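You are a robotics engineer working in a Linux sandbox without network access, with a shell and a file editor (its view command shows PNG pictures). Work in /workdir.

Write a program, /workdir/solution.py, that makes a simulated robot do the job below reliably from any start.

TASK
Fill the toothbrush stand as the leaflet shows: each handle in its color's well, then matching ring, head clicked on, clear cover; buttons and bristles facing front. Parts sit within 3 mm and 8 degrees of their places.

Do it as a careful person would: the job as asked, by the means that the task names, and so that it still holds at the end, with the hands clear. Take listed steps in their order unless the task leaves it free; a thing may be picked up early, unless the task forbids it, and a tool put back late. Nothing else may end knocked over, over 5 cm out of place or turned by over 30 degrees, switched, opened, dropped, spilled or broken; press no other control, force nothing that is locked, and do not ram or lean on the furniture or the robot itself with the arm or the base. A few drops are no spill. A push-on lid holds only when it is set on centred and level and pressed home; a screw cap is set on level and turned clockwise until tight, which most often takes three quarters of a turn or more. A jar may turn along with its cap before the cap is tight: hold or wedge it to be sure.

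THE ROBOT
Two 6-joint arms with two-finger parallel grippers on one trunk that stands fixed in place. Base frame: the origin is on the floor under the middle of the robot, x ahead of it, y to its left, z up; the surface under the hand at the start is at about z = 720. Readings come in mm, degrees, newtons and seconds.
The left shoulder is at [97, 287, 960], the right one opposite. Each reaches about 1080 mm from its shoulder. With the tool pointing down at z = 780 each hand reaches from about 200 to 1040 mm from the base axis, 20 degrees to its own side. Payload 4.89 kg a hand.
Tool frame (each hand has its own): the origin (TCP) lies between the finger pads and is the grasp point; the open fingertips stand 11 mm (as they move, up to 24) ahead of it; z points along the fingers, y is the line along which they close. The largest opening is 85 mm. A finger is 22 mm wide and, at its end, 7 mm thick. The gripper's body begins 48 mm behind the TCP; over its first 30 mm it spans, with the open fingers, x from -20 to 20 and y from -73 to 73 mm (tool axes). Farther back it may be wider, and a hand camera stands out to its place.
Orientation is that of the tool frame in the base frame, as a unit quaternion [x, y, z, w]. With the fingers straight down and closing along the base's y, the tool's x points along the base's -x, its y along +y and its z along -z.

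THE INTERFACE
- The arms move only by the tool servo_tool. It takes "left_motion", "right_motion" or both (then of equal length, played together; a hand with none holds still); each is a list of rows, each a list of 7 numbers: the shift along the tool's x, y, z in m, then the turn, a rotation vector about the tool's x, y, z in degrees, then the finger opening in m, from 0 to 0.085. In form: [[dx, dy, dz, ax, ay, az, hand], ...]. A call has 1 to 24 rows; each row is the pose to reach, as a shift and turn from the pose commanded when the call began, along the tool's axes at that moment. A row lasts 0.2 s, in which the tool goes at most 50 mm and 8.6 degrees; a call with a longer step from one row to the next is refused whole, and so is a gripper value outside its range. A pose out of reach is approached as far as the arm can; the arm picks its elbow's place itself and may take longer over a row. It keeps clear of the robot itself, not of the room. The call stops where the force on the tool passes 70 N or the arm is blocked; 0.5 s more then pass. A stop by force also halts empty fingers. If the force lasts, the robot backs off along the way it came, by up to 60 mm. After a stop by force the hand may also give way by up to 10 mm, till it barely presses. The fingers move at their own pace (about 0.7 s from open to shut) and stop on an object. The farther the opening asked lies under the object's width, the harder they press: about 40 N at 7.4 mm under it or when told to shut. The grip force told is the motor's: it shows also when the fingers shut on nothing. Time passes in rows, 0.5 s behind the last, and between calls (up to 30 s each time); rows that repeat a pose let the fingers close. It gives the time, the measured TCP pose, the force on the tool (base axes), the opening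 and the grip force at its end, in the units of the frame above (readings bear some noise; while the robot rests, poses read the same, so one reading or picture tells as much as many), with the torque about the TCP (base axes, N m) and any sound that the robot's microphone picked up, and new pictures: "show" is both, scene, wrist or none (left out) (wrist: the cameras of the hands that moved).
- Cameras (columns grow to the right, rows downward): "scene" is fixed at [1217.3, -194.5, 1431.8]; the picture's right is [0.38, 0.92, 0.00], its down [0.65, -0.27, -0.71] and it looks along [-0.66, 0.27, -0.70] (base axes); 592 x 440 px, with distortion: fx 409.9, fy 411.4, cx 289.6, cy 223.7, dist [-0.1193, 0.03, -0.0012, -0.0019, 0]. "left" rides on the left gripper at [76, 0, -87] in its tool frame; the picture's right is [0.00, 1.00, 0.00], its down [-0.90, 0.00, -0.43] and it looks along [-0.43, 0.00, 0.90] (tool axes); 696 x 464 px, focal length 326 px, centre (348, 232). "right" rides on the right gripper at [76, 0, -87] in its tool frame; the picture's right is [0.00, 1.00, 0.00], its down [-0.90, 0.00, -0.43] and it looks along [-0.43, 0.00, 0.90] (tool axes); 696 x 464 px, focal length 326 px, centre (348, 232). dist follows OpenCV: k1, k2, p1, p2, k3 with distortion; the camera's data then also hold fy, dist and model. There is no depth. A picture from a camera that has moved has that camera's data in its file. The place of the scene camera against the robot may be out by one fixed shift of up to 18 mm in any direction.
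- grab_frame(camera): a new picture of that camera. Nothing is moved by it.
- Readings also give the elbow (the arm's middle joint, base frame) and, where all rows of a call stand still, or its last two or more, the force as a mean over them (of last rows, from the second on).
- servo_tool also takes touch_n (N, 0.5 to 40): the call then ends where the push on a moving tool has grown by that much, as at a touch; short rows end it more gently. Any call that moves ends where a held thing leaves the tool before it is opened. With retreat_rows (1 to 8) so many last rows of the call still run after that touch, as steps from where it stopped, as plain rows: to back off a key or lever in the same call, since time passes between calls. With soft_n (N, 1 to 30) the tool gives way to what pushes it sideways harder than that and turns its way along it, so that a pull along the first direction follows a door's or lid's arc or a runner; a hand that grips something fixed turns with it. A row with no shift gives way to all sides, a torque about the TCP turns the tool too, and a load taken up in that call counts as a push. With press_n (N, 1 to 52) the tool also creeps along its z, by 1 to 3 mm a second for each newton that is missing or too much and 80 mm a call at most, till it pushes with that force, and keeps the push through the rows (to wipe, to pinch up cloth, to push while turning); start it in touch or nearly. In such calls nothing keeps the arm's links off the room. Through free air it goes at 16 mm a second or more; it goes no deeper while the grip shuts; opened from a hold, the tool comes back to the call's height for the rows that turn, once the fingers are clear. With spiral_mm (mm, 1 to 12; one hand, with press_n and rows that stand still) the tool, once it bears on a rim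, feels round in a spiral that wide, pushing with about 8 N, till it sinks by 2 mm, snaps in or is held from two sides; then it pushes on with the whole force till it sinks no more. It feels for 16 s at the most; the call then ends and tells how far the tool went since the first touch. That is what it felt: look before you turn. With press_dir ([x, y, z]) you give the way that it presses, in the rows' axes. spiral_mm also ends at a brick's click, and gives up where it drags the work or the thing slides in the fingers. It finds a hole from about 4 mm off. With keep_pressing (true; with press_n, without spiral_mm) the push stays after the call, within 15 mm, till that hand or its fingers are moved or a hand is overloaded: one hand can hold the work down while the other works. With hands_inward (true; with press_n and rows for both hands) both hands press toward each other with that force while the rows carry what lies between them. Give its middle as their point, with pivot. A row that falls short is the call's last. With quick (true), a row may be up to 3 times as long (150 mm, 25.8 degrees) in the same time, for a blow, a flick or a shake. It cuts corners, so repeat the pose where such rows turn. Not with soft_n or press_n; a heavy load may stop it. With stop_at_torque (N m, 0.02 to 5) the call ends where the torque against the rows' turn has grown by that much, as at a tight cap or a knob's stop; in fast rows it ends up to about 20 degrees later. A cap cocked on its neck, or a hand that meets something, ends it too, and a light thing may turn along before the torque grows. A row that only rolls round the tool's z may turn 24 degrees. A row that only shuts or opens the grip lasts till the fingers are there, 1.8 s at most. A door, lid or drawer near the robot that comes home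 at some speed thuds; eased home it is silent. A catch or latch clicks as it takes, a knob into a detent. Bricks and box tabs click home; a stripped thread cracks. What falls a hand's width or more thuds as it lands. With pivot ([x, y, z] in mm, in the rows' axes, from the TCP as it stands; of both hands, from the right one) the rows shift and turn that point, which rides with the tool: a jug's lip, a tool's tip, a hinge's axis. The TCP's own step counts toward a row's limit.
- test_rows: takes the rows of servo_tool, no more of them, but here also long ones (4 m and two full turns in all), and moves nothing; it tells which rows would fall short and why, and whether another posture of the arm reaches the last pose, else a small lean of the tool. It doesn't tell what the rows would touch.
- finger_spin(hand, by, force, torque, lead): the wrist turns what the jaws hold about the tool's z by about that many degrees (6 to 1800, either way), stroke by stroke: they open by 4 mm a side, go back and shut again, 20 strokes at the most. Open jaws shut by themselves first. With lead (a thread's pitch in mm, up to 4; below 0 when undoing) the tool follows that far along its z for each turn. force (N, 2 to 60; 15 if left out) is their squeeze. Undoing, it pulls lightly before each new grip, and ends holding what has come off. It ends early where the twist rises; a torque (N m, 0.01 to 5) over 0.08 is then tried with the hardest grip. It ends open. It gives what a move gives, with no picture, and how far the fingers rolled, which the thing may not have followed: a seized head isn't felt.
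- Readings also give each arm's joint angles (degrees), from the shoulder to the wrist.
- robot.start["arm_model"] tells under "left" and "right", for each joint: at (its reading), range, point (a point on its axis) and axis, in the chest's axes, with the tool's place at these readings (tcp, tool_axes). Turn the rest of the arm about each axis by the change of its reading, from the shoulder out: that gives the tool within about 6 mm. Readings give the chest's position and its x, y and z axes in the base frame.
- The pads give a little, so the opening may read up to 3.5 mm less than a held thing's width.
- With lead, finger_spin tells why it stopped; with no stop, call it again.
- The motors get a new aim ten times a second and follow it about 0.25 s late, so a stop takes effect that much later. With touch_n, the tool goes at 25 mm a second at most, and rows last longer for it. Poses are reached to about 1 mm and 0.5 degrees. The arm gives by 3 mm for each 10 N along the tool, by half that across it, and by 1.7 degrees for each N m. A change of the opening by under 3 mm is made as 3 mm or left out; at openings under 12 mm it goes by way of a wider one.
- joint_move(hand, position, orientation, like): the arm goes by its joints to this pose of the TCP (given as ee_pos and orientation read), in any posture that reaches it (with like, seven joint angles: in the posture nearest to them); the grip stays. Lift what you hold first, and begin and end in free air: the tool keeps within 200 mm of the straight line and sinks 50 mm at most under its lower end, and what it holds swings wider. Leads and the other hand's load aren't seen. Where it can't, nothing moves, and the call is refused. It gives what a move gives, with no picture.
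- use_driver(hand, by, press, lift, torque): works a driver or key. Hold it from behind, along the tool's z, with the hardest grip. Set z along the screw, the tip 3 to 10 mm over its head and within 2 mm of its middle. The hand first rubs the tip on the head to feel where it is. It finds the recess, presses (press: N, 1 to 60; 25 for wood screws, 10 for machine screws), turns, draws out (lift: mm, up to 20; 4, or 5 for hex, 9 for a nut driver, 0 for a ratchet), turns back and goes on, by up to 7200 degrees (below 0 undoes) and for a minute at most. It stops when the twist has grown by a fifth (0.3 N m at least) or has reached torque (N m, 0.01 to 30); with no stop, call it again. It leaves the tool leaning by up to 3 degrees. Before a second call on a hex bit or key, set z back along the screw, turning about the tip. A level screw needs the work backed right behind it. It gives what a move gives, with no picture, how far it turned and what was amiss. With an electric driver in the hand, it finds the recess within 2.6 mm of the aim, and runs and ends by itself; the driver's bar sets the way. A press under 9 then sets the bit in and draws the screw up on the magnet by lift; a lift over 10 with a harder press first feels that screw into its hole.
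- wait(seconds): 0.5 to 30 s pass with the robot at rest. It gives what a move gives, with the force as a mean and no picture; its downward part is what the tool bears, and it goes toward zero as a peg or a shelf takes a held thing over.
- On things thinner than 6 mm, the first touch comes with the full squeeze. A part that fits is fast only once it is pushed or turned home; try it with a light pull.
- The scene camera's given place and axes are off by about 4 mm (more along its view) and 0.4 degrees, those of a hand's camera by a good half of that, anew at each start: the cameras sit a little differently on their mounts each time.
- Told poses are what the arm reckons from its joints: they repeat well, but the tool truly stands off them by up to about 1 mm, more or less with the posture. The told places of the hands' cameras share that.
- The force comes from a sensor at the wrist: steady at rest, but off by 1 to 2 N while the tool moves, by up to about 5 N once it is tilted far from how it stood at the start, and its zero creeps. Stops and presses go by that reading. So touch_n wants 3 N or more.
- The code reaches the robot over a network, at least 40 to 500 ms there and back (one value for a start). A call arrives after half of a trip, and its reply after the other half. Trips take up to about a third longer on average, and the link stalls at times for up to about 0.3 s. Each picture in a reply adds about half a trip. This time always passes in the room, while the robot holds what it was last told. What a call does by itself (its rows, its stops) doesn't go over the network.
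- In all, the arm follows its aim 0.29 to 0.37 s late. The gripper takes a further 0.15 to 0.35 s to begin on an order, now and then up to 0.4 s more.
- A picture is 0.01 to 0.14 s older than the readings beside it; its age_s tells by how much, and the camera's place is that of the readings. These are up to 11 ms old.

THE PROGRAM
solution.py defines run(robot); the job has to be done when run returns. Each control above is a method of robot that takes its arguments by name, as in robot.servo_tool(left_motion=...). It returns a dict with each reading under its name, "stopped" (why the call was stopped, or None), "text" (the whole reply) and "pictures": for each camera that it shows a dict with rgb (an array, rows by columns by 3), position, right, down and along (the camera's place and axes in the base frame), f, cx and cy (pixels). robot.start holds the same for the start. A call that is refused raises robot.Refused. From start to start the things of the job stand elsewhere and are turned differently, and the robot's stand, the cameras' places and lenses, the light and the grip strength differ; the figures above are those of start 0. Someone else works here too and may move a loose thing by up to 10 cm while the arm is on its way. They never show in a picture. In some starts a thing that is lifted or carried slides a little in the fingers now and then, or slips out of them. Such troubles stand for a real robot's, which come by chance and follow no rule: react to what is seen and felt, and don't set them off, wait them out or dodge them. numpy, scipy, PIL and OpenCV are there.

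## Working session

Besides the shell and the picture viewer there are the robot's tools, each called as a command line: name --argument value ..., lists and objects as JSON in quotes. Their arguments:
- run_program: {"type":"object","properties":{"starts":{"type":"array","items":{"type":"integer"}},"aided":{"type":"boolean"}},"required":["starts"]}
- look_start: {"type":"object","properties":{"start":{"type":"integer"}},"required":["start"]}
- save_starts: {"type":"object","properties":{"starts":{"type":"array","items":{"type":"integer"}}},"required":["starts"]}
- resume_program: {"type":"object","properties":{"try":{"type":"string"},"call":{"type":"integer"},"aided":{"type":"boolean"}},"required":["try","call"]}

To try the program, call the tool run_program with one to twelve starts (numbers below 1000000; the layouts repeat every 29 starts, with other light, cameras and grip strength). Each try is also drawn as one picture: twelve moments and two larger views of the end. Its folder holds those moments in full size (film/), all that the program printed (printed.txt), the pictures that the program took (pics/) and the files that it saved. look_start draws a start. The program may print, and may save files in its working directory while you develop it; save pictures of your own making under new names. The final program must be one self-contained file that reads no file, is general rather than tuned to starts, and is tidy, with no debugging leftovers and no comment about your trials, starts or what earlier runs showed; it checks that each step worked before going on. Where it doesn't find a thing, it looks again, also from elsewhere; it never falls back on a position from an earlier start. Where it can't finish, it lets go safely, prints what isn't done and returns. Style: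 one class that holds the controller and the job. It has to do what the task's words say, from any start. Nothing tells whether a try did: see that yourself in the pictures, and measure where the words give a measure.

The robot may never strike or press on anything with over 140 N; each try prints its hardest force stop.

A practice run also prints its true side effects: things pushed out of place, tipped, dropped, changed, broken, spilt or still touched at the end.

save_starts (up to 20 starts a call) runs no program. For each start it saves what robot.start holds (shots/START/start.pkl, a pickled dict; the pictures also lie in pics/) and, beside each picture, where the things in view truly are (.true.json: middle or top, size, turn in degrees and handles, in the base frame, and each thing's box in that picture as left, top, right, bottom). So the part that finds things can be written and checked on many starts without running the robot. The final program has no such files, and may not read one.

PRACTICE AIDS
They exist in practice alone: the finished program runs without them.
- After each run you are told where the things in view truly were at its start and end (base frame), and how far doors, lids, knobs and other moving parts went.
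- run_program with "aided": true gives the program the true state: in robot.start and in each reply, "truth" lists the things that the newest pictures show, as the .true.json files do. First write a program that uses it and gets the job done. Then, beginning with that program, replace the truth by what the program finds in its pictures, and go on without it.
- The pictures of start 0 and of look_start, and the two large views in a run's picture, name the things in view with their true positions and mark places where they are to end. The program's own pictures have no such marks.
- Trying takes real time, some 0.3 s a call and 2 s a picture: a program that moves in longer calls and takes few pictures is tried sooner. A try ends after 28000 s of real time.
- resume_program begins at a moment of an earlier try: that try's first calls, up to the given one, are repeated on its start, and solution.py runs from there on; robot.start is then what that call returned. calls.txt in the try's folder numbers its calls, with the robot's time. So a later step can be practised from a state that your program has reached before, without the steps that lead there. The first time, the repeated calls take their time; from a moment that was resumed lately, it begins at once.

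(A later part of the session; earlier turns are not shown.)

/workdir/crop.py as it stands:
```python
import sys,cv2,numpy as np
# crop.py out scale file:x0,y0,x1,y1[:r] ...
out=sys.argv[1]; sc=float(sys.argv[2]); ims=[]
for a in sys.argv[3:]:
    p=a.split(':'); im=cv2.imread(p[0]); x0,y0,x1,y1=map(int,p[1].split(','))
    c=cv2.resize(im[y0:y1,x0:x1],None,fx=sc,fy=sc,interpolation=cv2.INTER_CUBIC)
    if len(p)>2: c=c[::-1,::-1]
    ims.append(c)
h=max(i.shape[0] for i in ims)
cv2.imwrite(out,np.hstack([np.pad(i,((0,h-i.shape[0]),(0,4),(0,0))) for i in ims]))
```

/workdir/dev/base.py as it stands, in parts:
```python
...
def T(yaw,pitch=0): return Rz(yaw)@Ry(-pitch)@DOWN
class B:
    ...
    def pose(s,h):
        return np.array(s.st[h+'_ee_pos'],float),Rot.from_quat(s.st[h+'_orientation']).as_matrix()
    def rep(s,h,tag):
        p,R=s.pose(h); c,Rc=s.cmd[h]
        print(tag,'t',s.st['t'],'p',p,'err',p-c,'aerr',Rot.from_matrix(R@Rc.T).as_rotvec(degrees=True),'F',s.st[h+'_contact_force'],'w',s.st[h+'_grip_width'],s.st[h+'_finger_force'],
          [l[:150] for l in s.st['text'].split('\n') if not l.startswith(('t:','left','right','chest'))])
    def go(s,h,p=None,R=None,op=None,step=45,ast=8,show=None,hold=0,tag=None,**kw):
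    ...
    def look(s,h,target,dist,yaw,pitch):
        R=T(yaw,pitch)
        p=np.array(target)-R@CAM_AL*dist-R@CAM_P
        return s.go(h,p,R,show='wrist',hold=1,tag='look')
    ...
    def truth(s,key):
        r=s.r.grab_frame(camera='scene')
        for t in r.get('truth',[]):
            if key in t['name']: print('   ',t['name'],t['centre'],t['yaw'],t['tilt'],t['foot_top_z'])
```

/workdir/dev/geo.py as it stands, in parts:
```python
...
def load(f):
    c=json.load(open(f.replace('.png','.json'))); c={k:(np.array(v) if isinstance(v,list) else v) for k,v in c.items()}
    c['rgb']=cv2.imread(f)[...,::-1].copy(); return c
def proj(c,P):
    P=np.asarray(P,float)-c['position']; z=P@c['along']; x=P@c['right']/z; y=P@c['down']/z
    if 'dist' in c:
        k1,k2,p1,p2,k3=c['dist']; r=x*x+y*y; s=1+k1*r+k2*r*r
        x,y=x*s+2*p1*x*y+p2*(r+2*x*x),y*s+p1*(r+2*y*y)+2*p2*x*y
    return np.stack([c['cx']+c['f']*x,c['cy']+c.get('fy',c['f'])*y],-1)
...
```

```bash
cd /workdir; head -16 runs/006_start0/printed.txt | cut -c1-150; p=runs/006_start0/pics; ls $p | grep png | tr '\n' ' '; python3 crop.py /tmp/c.png 3 $(ls $p/*left.png | sed -n 2,4p | sed 's/$/:248,80,448,330/')
```

```text
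grip t 8.7 p [480.7 118.5 843.3] err [0.7 0.5 0.3] aerr [ 0.   0.1 -0.2] F [-0.4, -0.1, 0.7] w 26.9 39.8 []
over well t 12.9 p [649.3 113.3 900. ] err [0.3 0.3 0. ] aerr [ 0.1  0.2 -0.1] F [0.0, 0.2, -0.9] w 26.9 39.3 []
in well t 16.3 p [649.6 114.  849.1] err [ 0.6  1.  14.1] aerr [ 0.1  0.1 -0.1] F [-0.5, -0.3, 0.8] w 26.9 39.4 ["stopped in row 2 (right hand): the f
open t 17.7 p [649.3 112.9 849.2] err [-0.3 -1.1  0.1] aerr [0.  0.  0.1] F [-0.2, 0.3, 0.3] w 44.8 0.0 []
up t 19.1 p [648.3 112.3 930.3] err [-0.7 -0.7  0.3] aerr [0. 0. 0.] F [-0.1, 0.3, -0.1] w 44.8 0.2 []
    blue sonic handle [649.0, 113.0, 809.0] 0.0 0 [738.0, 879.0]
    blue name ring [836.0, -139.0, 724.0] 175.0 0 [720.0, 728.0]
grip t 25.6 p [ 835.6 -139.3  747.8] err [-0.4 -0.3  0.3] aerr [ 0.  -0.1 -0.2] F [-0.1, 0.0, 0.1] w 20.4 23.3 []
lift t 27.3 p [ 835.4 -139.2  950.7] err [-0.6 -0.2  0.7] aerr [ 0.  -0.1 -0.2] F [0.1, -0.3, -0.3] w 20.4 23.4 []
look t 36.9 p [ 449.1    6.  1137. ] err [-0.9 -0.1 -0.2] aerr [-0.   0.1 -0. ] F [-1.5, 1.5, 1.0] w 85.1 0.1 []
over t 45.0 p [648.8 108.8 925.4] err [-0.2 -4.2 -4.6] aerr [-1.2  0.1  0.2] F [0.0, 0.2, 0.0] w 20.4 23.2 []
over t 46.1 p [649.2 108.4 903.4] err [ 0.2 -4.6 -4.6] aerr [-1.2  0.1  0.2] F [0.0, 0.3, 0.3] w 20.4 23.0 []
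on t 47.8 p [648.9 108.4 889.3] err [-0.1 -4.6 29.3] aerr [-1.2  0.1  0.2] F [-0.2, 0.1, 0.4] w 20.4 23.5 ["stopped in row 1 (right hand): the force o
open t 49.3 p [648.9 108.4 889.2] err [ 0.   0.  -0.1] aerr [0. 0. 0.] F [0.0, 0.1, 0.2] w 35.6 0.0 []
up t 50.4 p [648.5 112.5 930.1] err [-0.5 -0.5  0.1] aerr [ 0.  -0.2  0. ] F [-0.1, 0.3, -0.1] w 35.6 0.0 []
    blue sonic handle [649.0, 113.0, 809.0] 0.0 0 [738.0, 879.0]
000_left.png 000_right.png 000_scene.png 011_right.png 014_right.png 015_scene.png 020_right.png 025_left.png 030_right.png 031_right.png 032_right.png 035_right.png 036_scene.png 046_left.png 049_left.png 052_scene.png 053_right.png 054_right.png 055_scene.png 
```

View /tmp/c.png

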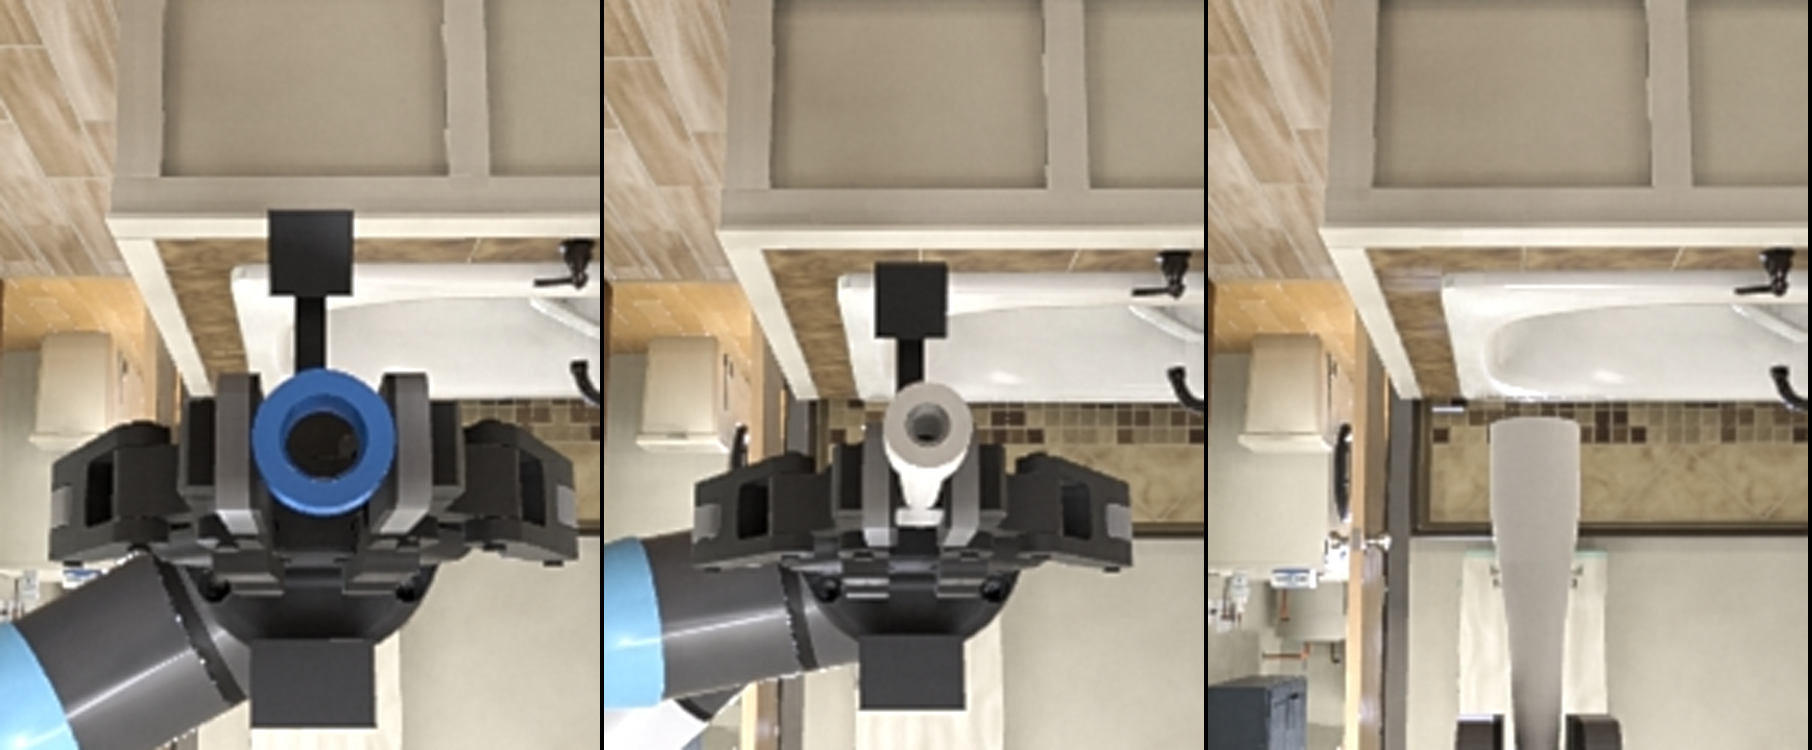

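```bash
cd /workdir; tail -12 runs/006_start0/calls.txt; cat >> dev/base.py <<'E'
    def fine(s,h,p,R=None,tag=None,**kw):
        if R is None: R=s.cmd[h][1]
        for k in range(4):
            s.cmd[h]=s.pose(h); s.go(h,p,R,hold=1)
            if np.linalg.norm(s.pose(h)[0]-p)<.35: break
        s.cmd[h]=(np.array(p,float),R)
        if tag: s.rep(h,tag+str(k))
E
cat dev/base.py > solution.py; cat >> solution.py <<'E'
def run(robot):
    b=B(robot); h='right'; W=np.array([649,113,0.]); Z=np.array([0,0,1.])
    b.op[h]=0
    b.fine(h,W+952*Z,T(90),tag='over')
    robot.grab_frame(camera=h)
    b.truth('head')
    for z in range(950,918,-2):
        b.go(h,W+z*Z,tag=str(z),hold=1)
        if b.st[h+'_contact_force'][2]>35: break
    b.truth('head'); b.truth('blue')
    b.go(h,op=35,tag='open')
    b.go(h,W+990*Z,show='wrist')
    b.truth('head'); b.truth('blue')
    C=np.array([435,213,0.])
    b.go(h,[480,150,990],T(90),op=50)
    b.go(h,C+900*Z,show='wrist',hold=1)
    b.fine(h,C+795*Z,tag='cover')
    robot.grab_frame(camera=h)
    b.go(h,op=24,tag='grip',show='wrist')
    b.go(h,C+1030*Z)
    b.fine(h,W+1020*Z,tag='over')
    robot.grab_frame(camera=h)
    b.truth('cover')
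    b.go(h,W+915*Z,touch_n=4,tag='on',show='wrist')
    b.truth('')
E
```

```text
33 58.4 s servo_tool
34 60.1 s servo_tool
35 63.3 s servo_tool
36 65.8 s servo_tool
37 69.3 s servo_tool
38 70.2 s servo_tool
39 72.5 s servo_tool
40 74.0 s servo_tool
41 74.1 s grab_frame
42 76.2 s servo_tool
43 77.5 s servo_tool
44 77.6 s grab_frame
```

resume_program --try "runs/006_start0" --call 40 --aided true

```text
start 0: the program ran to its end; ended at 122 s after 45 calls; force stops 0; side effects: tb cover0 is still touched; picture: runs/007_start0/film.png
truly, at the start (base frame, mm): pink sonic handle middle [880.0, 118.0, 803.0], turned -30.0 degrees; pink name ring middle [418.0, -52.0, 736.0], turned -86.0 degrees; brush cover middle [435.0, 213.0, 763.0], turned 174.0 degrees; blue sonic handle middle [480.0, 118.0, 803.0], turned 40.0 degrees; blue name ring middle [836.0, -139.0, 724.0], turned 175.0 degrees; brush cover middle [359.0, 198.0, 763.0], turned 30.0 degrees; yellow sonic handle middle [955.0, 118.0, 803.0], turned 60.0 degrees; yellow name ring middle [342.0, 115.0, 724.0], turned -77.0 degrees; brush cover middle [838.0, 169.0, 775.0], turned 101.0 degrees; green sonic handle middle [405.0, 118.0, 803.0], turned -55.0 degrees; green name ring middle [815.0, -37.0, 736.0], turned 0.0 degrees; brush cover middle [982.0, -15.0, 775.0], turned 59.0 degrees; sonic brush head middle [590.0, 13.0, 768.0], turned 25.0 degrees; sonic brush head middle [650.0, 13.0, 768.0], turned -40.0 degrees; sonic brush head middle [710.0, 12.0, 768.0], turned 10.0 degrees; sonic brush head middle [770.0, 13.0, 768.0], turned 55.0 degrees
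truly, at the end (base frame, mm): pink sonic handle middle [880.0, 118.0, 803.0], turned -30.0 degrees; pink name ring middle [418.0, -52.0, 736.0], turned -86.0 degrees; brush cover middle [649.0, 113.0, 897.0], turned 174.0 degrees; blue sonic handle middle [649.0, 113.0, 809.0], turned 0.0 degrees; brush cover middle [359.0, 198.0, 763.0], turned 30.0 degrees; yellow sonic handle middle [955.0, 118.0, 803.0], turned 60.0 degrees; yellow name ring middle [342.0, 115.0, 724.0], turned -77.0 degrees; brush cover middle [838.0, 169.0, 775.0], turned 101.0 degrees; green sonic handle middle [405.0, 118.0, 803.0], turned -55.0 degrees; green name ring middle [815.0, -37.0, 736.0], turned 0.0 degrees; brush cover middle [982.0, -15.0, 775.0], turned 59.0 degrees; sonic brush head middle [590.0, 13.0, 768.0], turned 25.0 degrees; sonic brush head middle [650.0, 13.0, 768.0], turned -40.0 degrees; sonic brush head middle [648.0, 113.0, 901.0], turned 0.0 degrees; sonic brush head middle [770.0, 13.0, 768.0], turned 55.0 degrees; four well stand middle [680.0, 113.0, 749.0], turned 0.0 degrees
[732.0, 804.0]
    blue sonic handle [649.0, 114.0, 808.0] 0.0 1 [738.0, 879.0]
    blue name ring [650.0, 113.0, 857.0] -124.0 1 [853.0, 861.0]
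open t 99.0 p [649.8 113.9 932.8] err [ 0.8  0.9 12.8] aerr [-0.2 -0.6 -0.3] F [0.1, 0.0, 0.2] w 35.3 0.0 []
    sonic brush head [590.0, 13.0, 768.0] 25.0 0 [732.0, 804.0]
    sonic brush head [650.0, 13.0, 768.0] -40.0 0 [732.0, 804.0]
    sonic brush head [649.0, 113.0, 901.0] 0.0 1 [865.0, 938.0]
    sonic brush head [770.0, 13.0, 768.0] 55.0 0 [732.0, 804.0]
    blue sonic handle [649.0, 113.0, 809.0] 0.0 0 [738.0, 879.0]
    blue name ring [649.0, 113.0, 857.0] -124.0 0 [853.0, 861.0]
cover3 t 108.1 p [435.7 213.  795. ] err [0.7 0.  0. ] aerr [ 0.4 -0.1 -0.3] F [-0.1, 0.2, 0.2] w 50.4 0.2 []
grip t 109.7 p [435.7 213.1 795.1] err [0.7 0.1 0.1] aerr [ 0.4 -0.1 -0.3] F [0.0, -0.1, 0.5] w 26.9 18.1 []
over3 t 117.0 p [ 649.3  112.3 1020. ] err [ 0.3 -0.7  0. ] aerr [0.5 0.3 0.2] F [-0.1, 0.2, -0.1] w 26.3 18.5 []
    brush cover [649.0, 113.0, 988.0] 174.0 0 [945.0, 1031.0]
    brush cover [359.0, 198.0, 763.0] 30.0 0 [720.0, 806.0]
    brush cover [838.0, 169.0, 775.0] 101.0 0 [732.0, 818.0]
    brush cover [982.0, -15.0, 775.0] 59.0 0 [732.0, 818.0]
on t 121.9 p [650.  112.8 929.4] err [ 1.  -0.2 14.4] aerr [0.5 0.2 0.2] F [-0.5, -0.2, 1.5] w 26.3 18.1 ["stopped in row 3 (right hand): the force on the tool changed by as much as was asked; the commanded pose now lies on the row's line, as far along as t"]
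    pink sonic handle [880.0, 118.0, 803.0] -30.0 0 [732.0, 873.0]
    pink name ring [418.0, -52.0, 736.0] -86.0 0 [732.0, 740.0]
    brush cover [649.0, 113.0, 897.0] 174.0 0 [854.0, 941.0]
    blue sonic handle [649.0, 113.0, 809.0] 0.0 0 [738.0, 879.0]
    brush cover [359.0, 198.0, 763.0] 30.0 0 [720.0, 806.0]
    yellow sonic handle [955.0, 118.0, 803.0] 60.0 0 [732.0, 873.0]
    yellow name ring [342.0, 115.0, 724.0] -77.0 0 [720.0, 728.0]
    brush cover [838.0, 169.0, 775.0] 101.0 0 [732.0, 818.0]
    green sonic handle [405.0, 118.0, 803.0] -55.0 0 [732.0, 873.0]
    green name ring [815.0, -37.0, 736.0] 0.0 0 [732.0, 740.0]
    brush cover [982.0, -15.0, 775.0] 59.0 0 [732.0, 818.0]
    sonic brush head [590.0, 13.0, 768.0] 25.0 0 [732.0, 804.0]
    sonic brush head [650.0, 13.0, 768.0] -40.0 0 [732.0, 804.0]
    sonic brush head [648.0, 113.0, 901.0] 0.0 1 [865.0, 938.0]
    sonic brush head [770.0, 13.0, 768.0] 55.0 0 [732.0, 804.0]
    four well stand [680.0, 113.0, 749.0] 0.0 0 [732.0, 766.0]
```

```bash
cd /workdir; head -26 runs/007_start0/printed.txt | cut -c1-170; p=runs/007_start0/pics; ls $p | grep png | tr '\n' ' '; python3 crop.py /tmp/c.png 2 $(ls $p/*right.png | tail -7 | sed -n '1p;2p;3p;5p;6p;7p' | sed 's/$/:268,100,438,440/')
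```

```text
over3 t 79.5 p [648.6 113.9 952.1] err [-0.4  0.9  0.1] aerr [-0.5  0.  -0.3] F [0.1, 0.3, 0.1] w 11.2 40.1 []
    sonic brush head [590.0, 13.0, 768.0] 25.0 0 [732.0, 804.0]
    sonic brush head [650.0, 13.0, 768.0] -40.0 0 [732.0, 804.0]
    sonic brush head [649.0, 114.0, 920.0] 0.0 1 [883.0, 956.0]
    sonic brush head [770.0, 13.0, 768.0] 55.0 0 [732.0, 804.0]
950 t 80.8 p [648.8 113.7 949.9] err [-0.2  0.7 -0.1] aerr [-0.5  0.  -0.3] F [-0.1, 0.1, 0.3] w 11.2 39.3 []
948 t 81.9 p [648.6 113.8 948.1] err [-0.4  0.8  0.1] aerr [-0.5  0.  -0.3] F [-0.4, 0.0, 0.4] w 11.2 40.4 []
946 t 83.0 p [648.8 114.  945.9] err [-0.2  1.  -0.1] aerr [-0.5  0.  -0.3] F [-0.2, 0.3, 0.3] w 11.2 39.4 []
944 t 84.1 p [648.8 113.9 943.8] err [-0.2  0.9 -0.2] aerr [-0.5  0.  -0.3] F [-0.2, 0.7, 0.5] w 11.2 39.9 []
942 t 85.1 p [649.  114.  943.1] err [0.  1.  1.1] aerr [-0.5 -0.2 -0.3] F [-0.1, 0.1, 3.4] w 11.2 39.7 []
940 t 86.2 p [648.7 113.4 942.4] err [-0.3  0.4  2.4] aerr [-0.4 -0.1 -0.3] F [0.0, 0.5, 5.2] w 11.2 39.6 []
938 t 87.3 p [648.9 113.5 941.9] err [-0.1  0.5  3.9] aerr [-0.4 -0.2 -0.3] F [-0.7, 0.4, 7.8] w 11.2 39.6 []
936 t 88.4 p [649.5 113.9 941.1] err [0.5 0.9 5.1] aerr [-0.4 -0.2 -0.3] F [-0.6, -0.3, 10.8] w 11.2 39.9 []
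934 t 89.5 p [649.3 113.1 937.3] err [0.3 0.1 3.3] aerr [-0.4 -0.1 -0.3] F [-0.4, -0.1, 6.5] w 11.2 40.0 []
932 t 90.6 p [649.5 113.3 936. ] err [0.5 0.3 4. ] aerr [-0.4 -0.2 -0.3] F [-0.5, -0.4, 8.3] w 11.2 39.7 []
930 t 91.6 p [649.9 113.5 935.7] err [0.9 0.5 5.7] aerr [-0.4 -0.2 -0.3] F [-0.7, -0.6, 11.4] w 11.2 40.2 []
928 t 92.7 p [649.4 113.2 935.3] err [0.4 0.2 7.3] aerr [-0.3 -0.3 -0.3] F [-0.4, 0.2, 13.6] w 11.2 40.0 []
926 t 93.8 p [650.  113.6 934.9] err [1.  0.6 8.9] aerr [-0.4 -0.2 -0.3] F [-0.5, -0.5, 17.1] w 11.2 40.1 []
924 t 94.8 p [650.1 113.8 934.4] err [ 1.1  0.8 10.4] aerr [-0.2 -0.4 -0.3] F [-0.5, -0.8, 20.2] w 11.2 40.2 []
922 t 95.9 p [649.6 113.9 934.1] err [ 0.6  0.9 12.1] aerr [-0.3 -0.5 -0.3] F [-0.8, -0.9, 22.1] w 11.2 39.6 []
920 t 97.0 p [649.7 114.2 933.6] err [ 0.7  1.2 13.6] aerr [-0.2 -0.6 -0.3] F [-0.7, -0.4, 25.5] w 11.2 39.7 []
    sonic brush head [590.0, 13.0, 768.0] 25.0 0 [732.0, 804.0]
    sonic brush head [650.0, 13.0, 768.0] -40.0 0 [732.0, 804.0]
    sonic brush head [650.0, 114.0, 901.0] 0.0 1 [865.0, 937.0]
    sonic brush head [770.0, 13.0, 768.0] 55.0 0 [732.0, 804.0]
    blue sonic handle [649.0, 114.0, 808.0] 0.0 1 [738.0, 879.0]
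059_right.png 060_scene.png 080_scene.png 081_scene.png 083_right.png 084_scene.png 085_scene.png 087_right.png 093_right.png 094_right.png 101_right.png 102_scene.png 103_right.png 104_scene.png 
```

View /tmp/c.png

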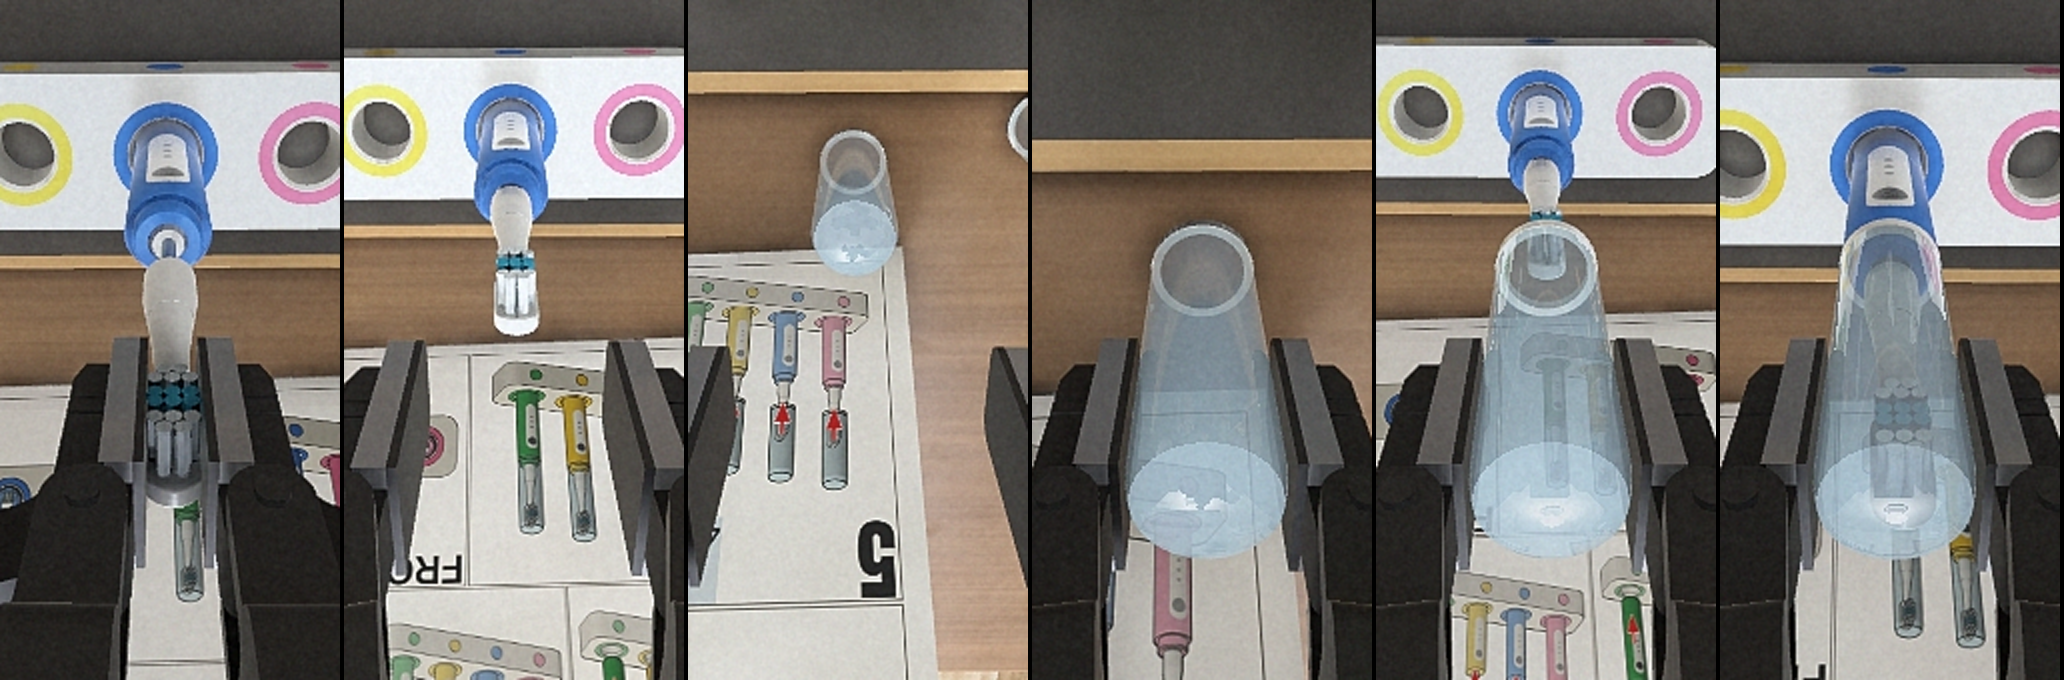

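```bash
cd /workdir; sed -n '44,52p' runs/007_start0/calls.txt; cat > /tmp/a.py <<'E'
import sys; sys.path.insert(0,'/workdir/dev')
from geo import *
from scipy.spatial.transform import Rotation as Rot
e=np.load('/tmp/he.npy')
def cor(c,e):
    A=np.stack([c['right'],c['down'],c['along']],1); u,_,v=np.linalg.svd(A); A=u@v
    B=A@Rot.from_rotvec(e[3:6],degrees=True).as_matrix()
    return dict(c,position=c['position']+A@e[:3],right=B[:,0],down=B[:,1],along=B[:,2],cx=c['cx']-.5,cy=c['cy']-.5)
a=np.linspace(0,2*np.pi,48); U=np.stack([np.cos(a),np.sin(a),0*a],1)
def ov(f,box,circ,s=8):
    c=cor(load(f),e); x0,y0,x1,y1=box
    im=cv2.resize(c['rgb'][y0:y1,x0:x1],None,fx=s,fy=s,interpolation=cv2.INTER_CUBIC)
    for x,y,z,r in circ:
        p=(proj(c,np.array([x,y,z])+r*U)-[x0,y0]+.5)*s-.5
        cv2.polylines(im,[(p*16).astype(np.int32)],False,(255,0,0),1,cv2.LINE_AA,4)
    return im
H=lambda x,y:[(x,y,847,13.5),(x,y,847,5.5),(x,y,856,5.5),(x,y,859,5.5),(x,y,873,2)]
ims=[ov('runs/004_start0/pics/013_right.png',(262,260,332,360),H(480,118)),ov('runs/005_start0/pics/014_right.png',(310,320,400,420),H(480.3,118.4)),
 ov('runs/005_start0/pics/006_right.png',(327,145,377,311),[(710,12.5,732,6.75),(710,12.5,748,6.5),(710,12.5,780,3),(710,12.5,804,3)],800/166)]
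cv2.imwrite('/tmp/o.png',np.hstack([i[:795] for i in ims])[...,::-1])
E
python3 /tmp/a.py
cat dev/base.py > solution.py; cat >> solution.py <<'E'
def run(robot):
    b=B(robot); h='right'; W=np.array([649,113,0.]); Z=np.array([0,0,1.])
    b.op[h]=0
    b.fine(h,W+952*Z,T(90),tag='over')
    for z in list(range(946,930,-3))+list(range(930,890,-4)):
        r=b.go(h,W+z*Z,tag=str(z),hold=1)
        if z==934: print(r['text'],[k for k in r if not k.startswith(('left','right'))])
        if b.st[h+'_contact_force'][2]>52: break
    b.truth('head'); b.truth('blue')
    b.cmd[h]=(b.cmd[h][0],T(90))
    b.go(h,W+933*Z,tag='back',hold=1)
    for z in range(935,950,3): b.go(h,W+z*Z,tag='pull',hold=1)
    b.truth('head'); b.truth('blue')
E
```

```text
44 79.5 s servo_tool
45 79.6 s grab_frame
46 79.7 s grab_frame
47 80.8 s servo_tool
48 81.9 s servo_tool
49 83.0 s servo_tool
50 84.1 s servo_tool
51 85.1 s servo_tool
52 86.2 s servo_tool
```

resume_program --try "runs/006_start0" --call 40 --aided true

```text
start 0: the program ran to its end; ended at 104 s after 30 calls; force stops 0; side effects: tb head2 is still touched; picture: runs/008_start0/film.png
truly, at the start (base frame, mm): pink sonic handle middle [880.0, 118.0, 803.0], turned -30.0 degrees; pink name ring middle [418.0, -52.0, 736.0], turned -86.0 degrees; brush cover middle [435.0, 213.0, 763.0], turned 174.0 degrees; blue sonic handle middle [480.0, 118.0, 803.0], turned 40.0 degrees; blue name ring middle [836.0, -139.0, 724.0], turned 175.0 degrees; brush cover middle [359.0, 198.0, 763.0], turned 30.0 degrees; yellow sonic handle middle [955.0, 118.0, 803.0], turned 60.0 degrees; yellow name ring middle [342.0, 115.0, 724.0], turned -77.0 degrees; brush cover middle [838.0, 169.0, 775.0], turned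 101.0 degrees; green sonic handle middle [405.0, 118.0, 803.0], turned -55.0 degrees; green name ring middle [815.0, -37.0, 736.0], turned 0.0 degrees; brush cover middle [982.0, -15.0, 775.0], turned 59.0 degrees; sonic brush head middle [590.0, 13.0, 768.0], turned 25.0 degrees; sonic brush head middle [650.0, 13.0, 768.0], turned -40.0 degrees; sonic brush head middle [710.0, 12.0, 768.0], turned 10.0 degrees; sonic brush head middle [770.0, 13.0, 768.0], turned 55.0 degrees
truly, at the end (base frame, mm): pink sonic handle middle [880.0, 118.0, 803.0], turned -30.0 degrees; pink name ring middle [418.0, -52.0, 736.0], turned -86.0 degrees; brush cover middle [435.0, 213.0, 763.0], turned 174.0 degrees; blue sonic handle middle [649.0, 111.0, 838.0], turned 0.0 degrees; blue name ring middle [649.0, 113.0, 886.0], turned -124.0 degrees; brush cover middle [359.0, 198.0, 763.0], turned 30.0 degrees; yellow sonic handle middle [955.0, 118.0, 803.0], turned 60.0 degrees; yellow name ring middle [342.0, 115.0, 724.0], turned -77.0 degrees; brush cover middle [838.0, 169.0, 775.0], turned 101.0 degrees; green sonic handle middle [405.0, 118.0, 803.0], turned -55.0 degrees; green name ring middle [815.0, -37.0, 736.0], turned 0.0 degrees; brush cover middle [982.0, -15.0, 775.0], turned 59.0 degrees; sonic brush head middle [590.0, 13.0, 768.0], turned 25.0 degrees; sonic brush head middle [650.0, 13.0, 768.0], turned -40.0 degrees; sonic brush head middle [649.0, 116.0, 926.0], turned -1.0 degrees; sonic brush head middle [770.0, 13.0, 768.0], turned 55.0 degrees
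-0.3] F [-0.5, -0.3, 11.8] w 11.2 40.4 []
926 t 88.1 p [649.9 113.4 934.9] err [0.9 0.4 8.9] aerr [-0.4 -0.4 -0.3] F [-0.5, -1.0, 16.8] w 11.2 39.2 []
922 t 89.2 p [649.9 113.8 933.7] err [ 0.9  0.8 11.7] aerr [-0.3 -0.5 -0.3] F [-0.4, -0.6, 21.6] w 11.2 39.9 []
918 t 90.3 p [649.5 114.6 932.8] err [ 0.5  1.6 14.8] aerr [-0.  -0.6 -0.3] F [-0.9, 0.5, 27.5] w 11.2 39.9 []
914 t 91.3 p [650.  115.  932.3] err [ 1.   2.  18.3] aerr [ 0.5 -0.6 -0.3] F [-1.7, 1.1, 33.5] w 11.2 40.2 []
910 t 92.4 p [650.7 115.4 931.7] err [ 1.7  2.4 21.7] aerr [ 0.8 -0.5 -0.3] F [-2.1, 0.8, 38.1] w 11.2 39.8 []
906 t 93.6 p [650.6 115.2 926.9] err [ 1.6  2.2 20.9] aerr [ 0.9 -0.6 -0.3] F [-1.9, 0.9, 38.8] w 11.2 39.7 ['heard: snap']
902 t 94.7 p [650.2 115.2 923.2] err [ 1.2  2.2 21.2] aerr [ 0.9 -0.7 -0.3] F [-1.4, 0.6, 38.4] w 10.9 39.7 []
898 t 95.7 p [650.5 114.8 917.1] err [ 1.5  1.8 19.1] aerr [ 0.8 -0.6 -0.3] F [-1.4, 0.2, 33.4] w 10.9 40.0 []
894 t 96.8 p [650.2 115.2 917.1] err [ 1.2  2.2 23.1] aerr [ 0.9 -0.7 -0.3] F [-1.5, 0.4, 41.4] w 10.9 39.4 []
    sonic brush head [590.0, 13.0, 768.0] 25.0 0 [732.0, 804.0]
    sonic brush head [650.0, 13.0, 768.0] -40.0 0 [732.0, 804.0]
    sonic brush head [650.0, 118.0, 897.0] -1.0 5 [861.0, 934.0]
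    sonic brush head [770.0, 13.0, 768.0] 55.0 0 [732.0, 804.0]
    blue sonic handle [650.0, 115.0, 809.0] 0.0 2 [738.0, 880.0]
    blue name ring [650.0, 115.0, 857.0] -124.0 2 [853.0, 861.0]
back t 98.2 p [649.1 113.3 932. ] err [ 0.1  0.3 -1. ] aerr [-0.  -0.2 -0.3] F [0.4, 1.8, -1.6] w 10.9 39.5 []
pull t 99.3 p [649.3 113.6 934.5] err [ 0.3  0.6 -0.5] aerr [-0.2 -0.1 -0.3] F [0.0, 1.5, -1.6] w 10.9 39.3 []
pull t 100.4 p [649.1 113.3 937.9] err [ 0.1  0.3 -0.1] aerr [-0.1 -0.1 -0.3] F [0.0, 1.4, -0.7] w 10.9 39.9 []
pull t 101.5 p [649.2 113.9 940.8] err [ 0.2  0.9 -0.2] aerr [-0.2 -0.1 -0.3] F [0.3, 1.1, -1.0] w 10.9 40.1 []
pull t 102.6 p [649.1 113.2 943.6] err [ 0.1  0.2 -0.4] aerr [-0.4 -0.1 -0.3] F [0.0, 0.5, -0.5] w 10.9 39.6 []
pull t 103.7 p [648.9 113.5 946.6] err [-0.1  0.5 -0.4] aerr [-0.5  0.  -0.3] F [-0.1, 0.3, -1.1] w 10.9 39.9 []
    sonic brush head [590.0, 13.0, 768.0] 25.0 0 [732.0, 804.0]
    sonic brush head [650.0, 13.0, 768.0] -40.0 0 [732.0, 804.0]
    sonic brush head [649.0, 116.0, 926.0] -1.0 5 [890.0, 963.0]
    sonic brush head [770.0, 13.0, 768.0] 55.0 0 [732.0, 804.0]
    blue sonic handle [649.0, 111.0, 838.0] 0.0 3 [766.0, 909.0]
    blue name ring [649.0, 113.0, 886.0] -124.0 3 [881.0, 891.0]
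```

View /tmp/o.png

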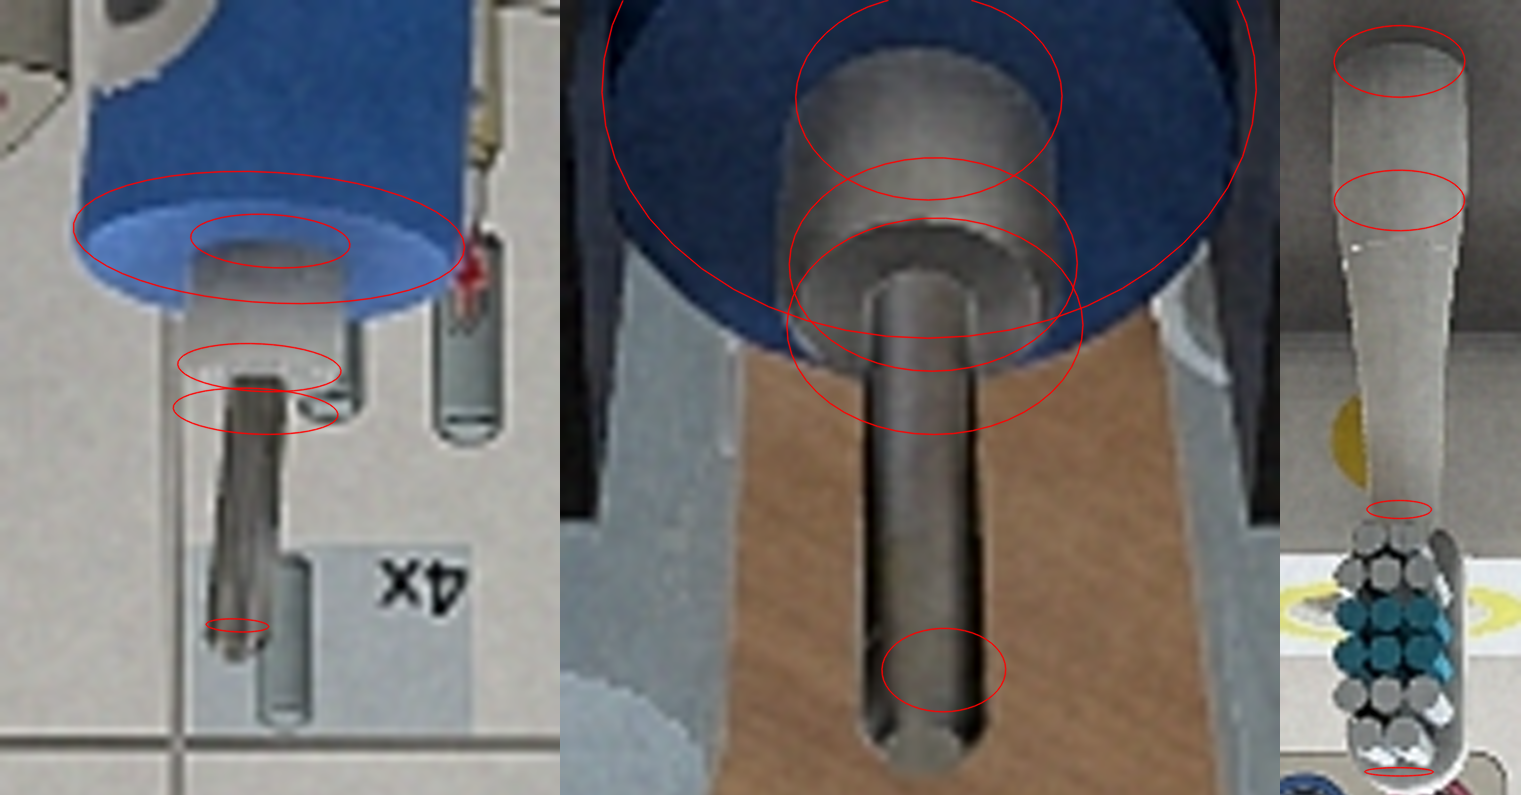

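```bash
cd /workdir; sed -n '24,31p' runs/006_start0/calls.txt; cat dev/base.py > solution.py; cat >> solution.py <<'E'
def run(robot):
    b=B(robot); h='right'; W=np.array([649,113,0.]); Z=np.array([0,0,1.])
    b.go(h,[710,12.5,930],T(100),op=23)
    b.go(h,[710,12.5,835],hold=1,show='wrist')
    b.fine(h,[710,12.5,760],tag='at head')
    b.go(h,op=0,tag='grip',show='wrist')
    b.go(h,[710,12.5,790],step=5,tag='lift')
    b.go(h,[710,12.5,930])
    b.truth('head')
    b.fine(h,W+915*Z,T(90),tag='over')
    robot.grab_frame(camera=h)
    for z in list(range(906,890,-3))+list(range(890,850,-3)):
        r=b.go(h,W+z*Z,tag=str(z),hold=1)
        if 'snap' in r['text']: print([(k,r[k]) for k in r if not k.startswith(('left','right','text','truth','pic'))]); break
        if b.st[h+'_contact_force'][2]>55: break
    b.truth('head'); b.truth('blue')
    b.go(h,W+888*Z,tag='back',hold=1)
    b.go(h,op=22,tag='open')
    b.go(h,W+970*Z,show='wrist')
    b.truth('head'); b.truth('blue')
    b.go(h,W+[0,-60,1000],op=85)
    b.look(h,W+900*Z,170,10,60)
E
```

```text
24 46.1 s servo_tool
25 47.8 s servo_tool
26 49.3 s servo_tool
27 50.4 s servo_tool
28 50.5 s grab_frame
29 51.9 s servo_tool
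30 53.4 s servo_tool
31 54.8 s servo_tool
```

resume_program --try "runs/006_start0" --call 27 --aided true

```text
start 0: the program ran to its end; ended at 90 s after 35 calls; force stops 0; side effects: none; picture: runs/009_start0/film.png
truly, at the start (base frame, mm): pink sonic handle middle [880.0, 118.0, 803.0], turned -30.0 degrees; pink name ring middle [418.0, -52.0, 736.0], turned -86.0 degrees; brush cover middle [435.0, 213.0, 763.0], turned 174.0 degrees; blue sonic handle middle [480.0, 118.0, 803.0], turned 40.0 degrees; blue name ring middle [836.0, -139.0, 724.0], turned 175.0 degrees; brush cover middle [359.0, 198.0, 763.0], turned 30.0 degrees; yellow sonic handle middle [955.0, 118.0, 803.0], turned 60.0 degrees; yellow name ring middle [342.0, 115.0, 724.0], turned -77.0 degrees; brush cover middle [838.0, 169.0, 775.0], turned 101.0 degrees; green sonic handle middle [405.0, 118.0, 803.0], turned -55.0 degrees; green name ring middle [815.0, -37.0, 736.0], turned 0.0 degrees; brush cover middle [982.0, -15.0, 775.0], turned 59.0 degrees; sonic brush head middle [590.0, 13.0, 768.0], turned 25.0 degrees; sonic brush head middle [650.0, 13.0, 768.0], turned -40.0 degrees; sonic brush head middle [710.0, 12.0, 768.0], turned 10.0 degrees; sonic brush head middle [770.0, 13.0, 768.0], turned 55.0 degrees
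truly, at the end (base frame, mm): pink sonic handle middle [880.0, 118.0, 803.0], turned -30.0 degrees; pink name ring middle [418.0, -52.0, 736.0], turned -86.0 degrees; brush cover middle [435.0, 213.0, 763.0], turned 174.0 degrees; blue sonic handle middle [649.0, 113.0, 809.0], turned 0.0 degrees; blue name ring middle [649.0, 113.0, 857.0], turned -124.0 degrees; brush cover middle [359.0, 198.0, 763.0], turned 30.0 degrees; yellow sonic handle middle [955.0, 118.0, 803.0], turned 60.0 degrees; yellow name ring middle [342.0, 115.0, 724.0], turned -77.0 degrees; brush cover middle [838.0, 169.0, 775.0], turned 101.0 degrees; green sonic handle middle [405.0, 118.0, 803.0], turned -55.0 degrees; green name ring middle [815.0, -37.0, 736.0], turned 0.0 degrees; brush cover middle [982.0, -15.0, 775.0], turned 59.0 degrees; sonic brush head middle [590.0, 13.0, 768.0], turned 25.0 degrees; sonic brush head middle [650.0, 13.0, 768.0], turned -28.0 degrees; sonic brush head middle [649.0, 113.0, 897.0], turned 0.0 degrees; sonic brush head middle [770.0, 12.0, 768.0], turned 55.0 degrees
 13.7 39.7 []
906 t 68.9 p [649.1 113.6 906.5] err [0.1 0.6 0.5] aerr [-0.1 -0.2  0. ] F [-0.1, 0.3, 0.1] w 13.7 39.8 []
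903 t 70.0 p [649.1 113.4 903.8] err [0.1 0.4 0.8] aerr [-0.1 -0.2  0. ] F [-0.4, 0.1, 1.6] w 13.7 39.5 []
900 t 71.1 p [649.4 113.7 902.8] err [0.4 0.7 2.8] aerr [-0.1 -0.4  0. ] F [-0.2, -0.2, 5.7] w 13.7 39.9 []
897 t 72.2 p [649.6 113.2 902. ] err [0.6 0.2 5. ] aerr [-0.  -0.5  0. ] F [-0.2, -0.1, 9.2] w 13.7 39.6 []
894 t 73.2 p [649.5 114.1 897. ] err [0.5 1.1 3. ] aerr [-0.1 -0.4  0. ] F [0.1, -0.4, 6.2] w 13.7 39.7 []
891 t 74.3 p [649.8 113.4 896.2] err [0.8 0.4 5.2] aerr [-0.  -0.5  0. ] F [-0.5, -0.8, 10.2] w 13.7 40.2 []
890 t 75.4 p [649.5 114.  896. ] err [0.5 1.  6. ] aerr [-0.  -0.6  0. ] F [-0.3, -1.1, 11.8] w 13.7 39.4 []
887 t 76.5 p [649.8 113.5 895.6] err [0.8 0.5 8.6] aerr [-0.  -0.6  0. ] F [-0.6, -0.6, 15.0] w 13.7 39.5 []
884 t 77.5 p [649.6 113.8 894.9] err [ 0.6  0.8 10.9] aerr [ 0.2 -0.8  0. ] F [-0.8, -0.3, 19.5] w 13.7 39.4 []
881 t 78.7 p [650.2 113.9 894.3] err [ 1.2  0.9 13.3] aerr [ 0.1 -0.9  0. ] F [-0.9, -1.4, 24.0] w 13.7 39.5 []
878 t 79.7 p [650.5 113.8 889.8] err [ 1.5  0.8 11.8] aerr [ 0.1 -0.7  0. ] F [-1.1, -1.5, 21.7] w 13.7 39.8 ['heard: snap']
[('stopped', None), ('t', 79.7), ('chest position', [-0.5, 0.0, 960.0]), ('chest axes', [[1.0, 0.0, 0.0004], [0.0, 1.0, 0.0001], [-0.0004, -0.0001, 1.0]]), ('heard', 'snap')]
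    sonic brush head [590.0, 13.0, 768.0] 25.0 0 [732.0, 804.0]
    sonic brush head [650.0, 13.0, 768.0] -28.0 0 [732.0, 804.0]
    sonic brush head [650.0, 114.0, 897.0] 0.0 0 [861.0, 933.0]
    sonic brush head [770.0, 12.0, 768.0] 55.0 0 [732.0, 804.0]
    blue sonic handle [650.0, 114.0, 808.0] 0.0 1 [738.0, 879.0]
    blue name ring [650.0, 113.0, 857.0] -124.0 1 [853.0, 861.0]
back t 81.1 p [649.3 113.5 889.9] err [0.3 0.5 1.9] aerr [-0.1 -0.6  0. ] F [0.2, 0.3, 4.8] w 13.7 39.9 []
open t 83.0 p [649.3 113.5 889.9] err [0.3 0.5 1.9] aerr [-0.1 -0.4  0. ] F [0.1, 0.0, 0.2] w 22.4 0.2 []
    sonic brush head [590.0, 13.0, 768.0] 25.0 0 [732.0, 804.0]
    sonic brush head [650.0, 13.0, 768.0] -28.0 0 [732.0, 804.0]
    sonic brush head [649.0, 113.0, 897.0] 0.0 0 [861.0, 933.0]
    sonic brush head [770.0, 12.0, 768.0] 55.0 0 [732.0, 804.0]
    blue sonic handle [649.0, 113.0, 809.0] 0.0 0 [738.0, 879.0]
    blue name ring [649.0, 113.0, 857.0] -124.0 0 [853.0, 861.0]
look t 89.5 p [592.9 103.4 935.9] err [-0.8  0.2  0.1] aerr [-0.2  0.   0.1] F [-1.4, -1.5, 0.6] w 85.1 0.0 []
```

```bash
cd /workdir; head -8 runs/009_start0/printed.txt | cut -c1-170; p=runs/009_start0/pics; python3 crop.py /tmp/c.png 2 $(ls $p/*right.png | tail -5 | sed 's/$/:258,120,448,464/')
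```

```text
at head3 t 57.8 p [710.5  12.5 760.9] err [0.5 0.  0.9] aerr [ 0.2 -0.1  0.1] F [-0.2, -0.2, -0.1] w 23.5 0.0 []
grip t 59.1 p [710.4  12.6 760.9] err [0.4 0.1 0.9] aerr [-0.  -0.6  0.1] F [-0.2, -0.1, 0.2] w 13.7 39.7 []
lift t 61.2 p [709.7  12.6 790.8] err [-0.3  0.1  0.8] aerr [-0.  -0.6  0.1] F [-0.2, 0.3, 0.2] w 13.7 39.8 []
    sonic brush head [590.0, 13.0, 768.0] 25.0 0 [732.0, 804.0]
    sonic brush head [650.0, 13.0, 768.0] -28.0 0 [732.0, 804.0]
    sonic brush head [709.0, 12.0, 938.0] 10.0 0 [902.0, 974.0]
    sonic brush head [770.0, 12.0, 768.0] 55.0 0 [732.0, 804.0]
over3 t 67.7 p [649.2 113.5 915.4] err [0.2 0.5 0.4] aerr [-0.1 -0.2  0. ] F [-0.4, -0.2, 0.1] w 13.7 39.7 []
```

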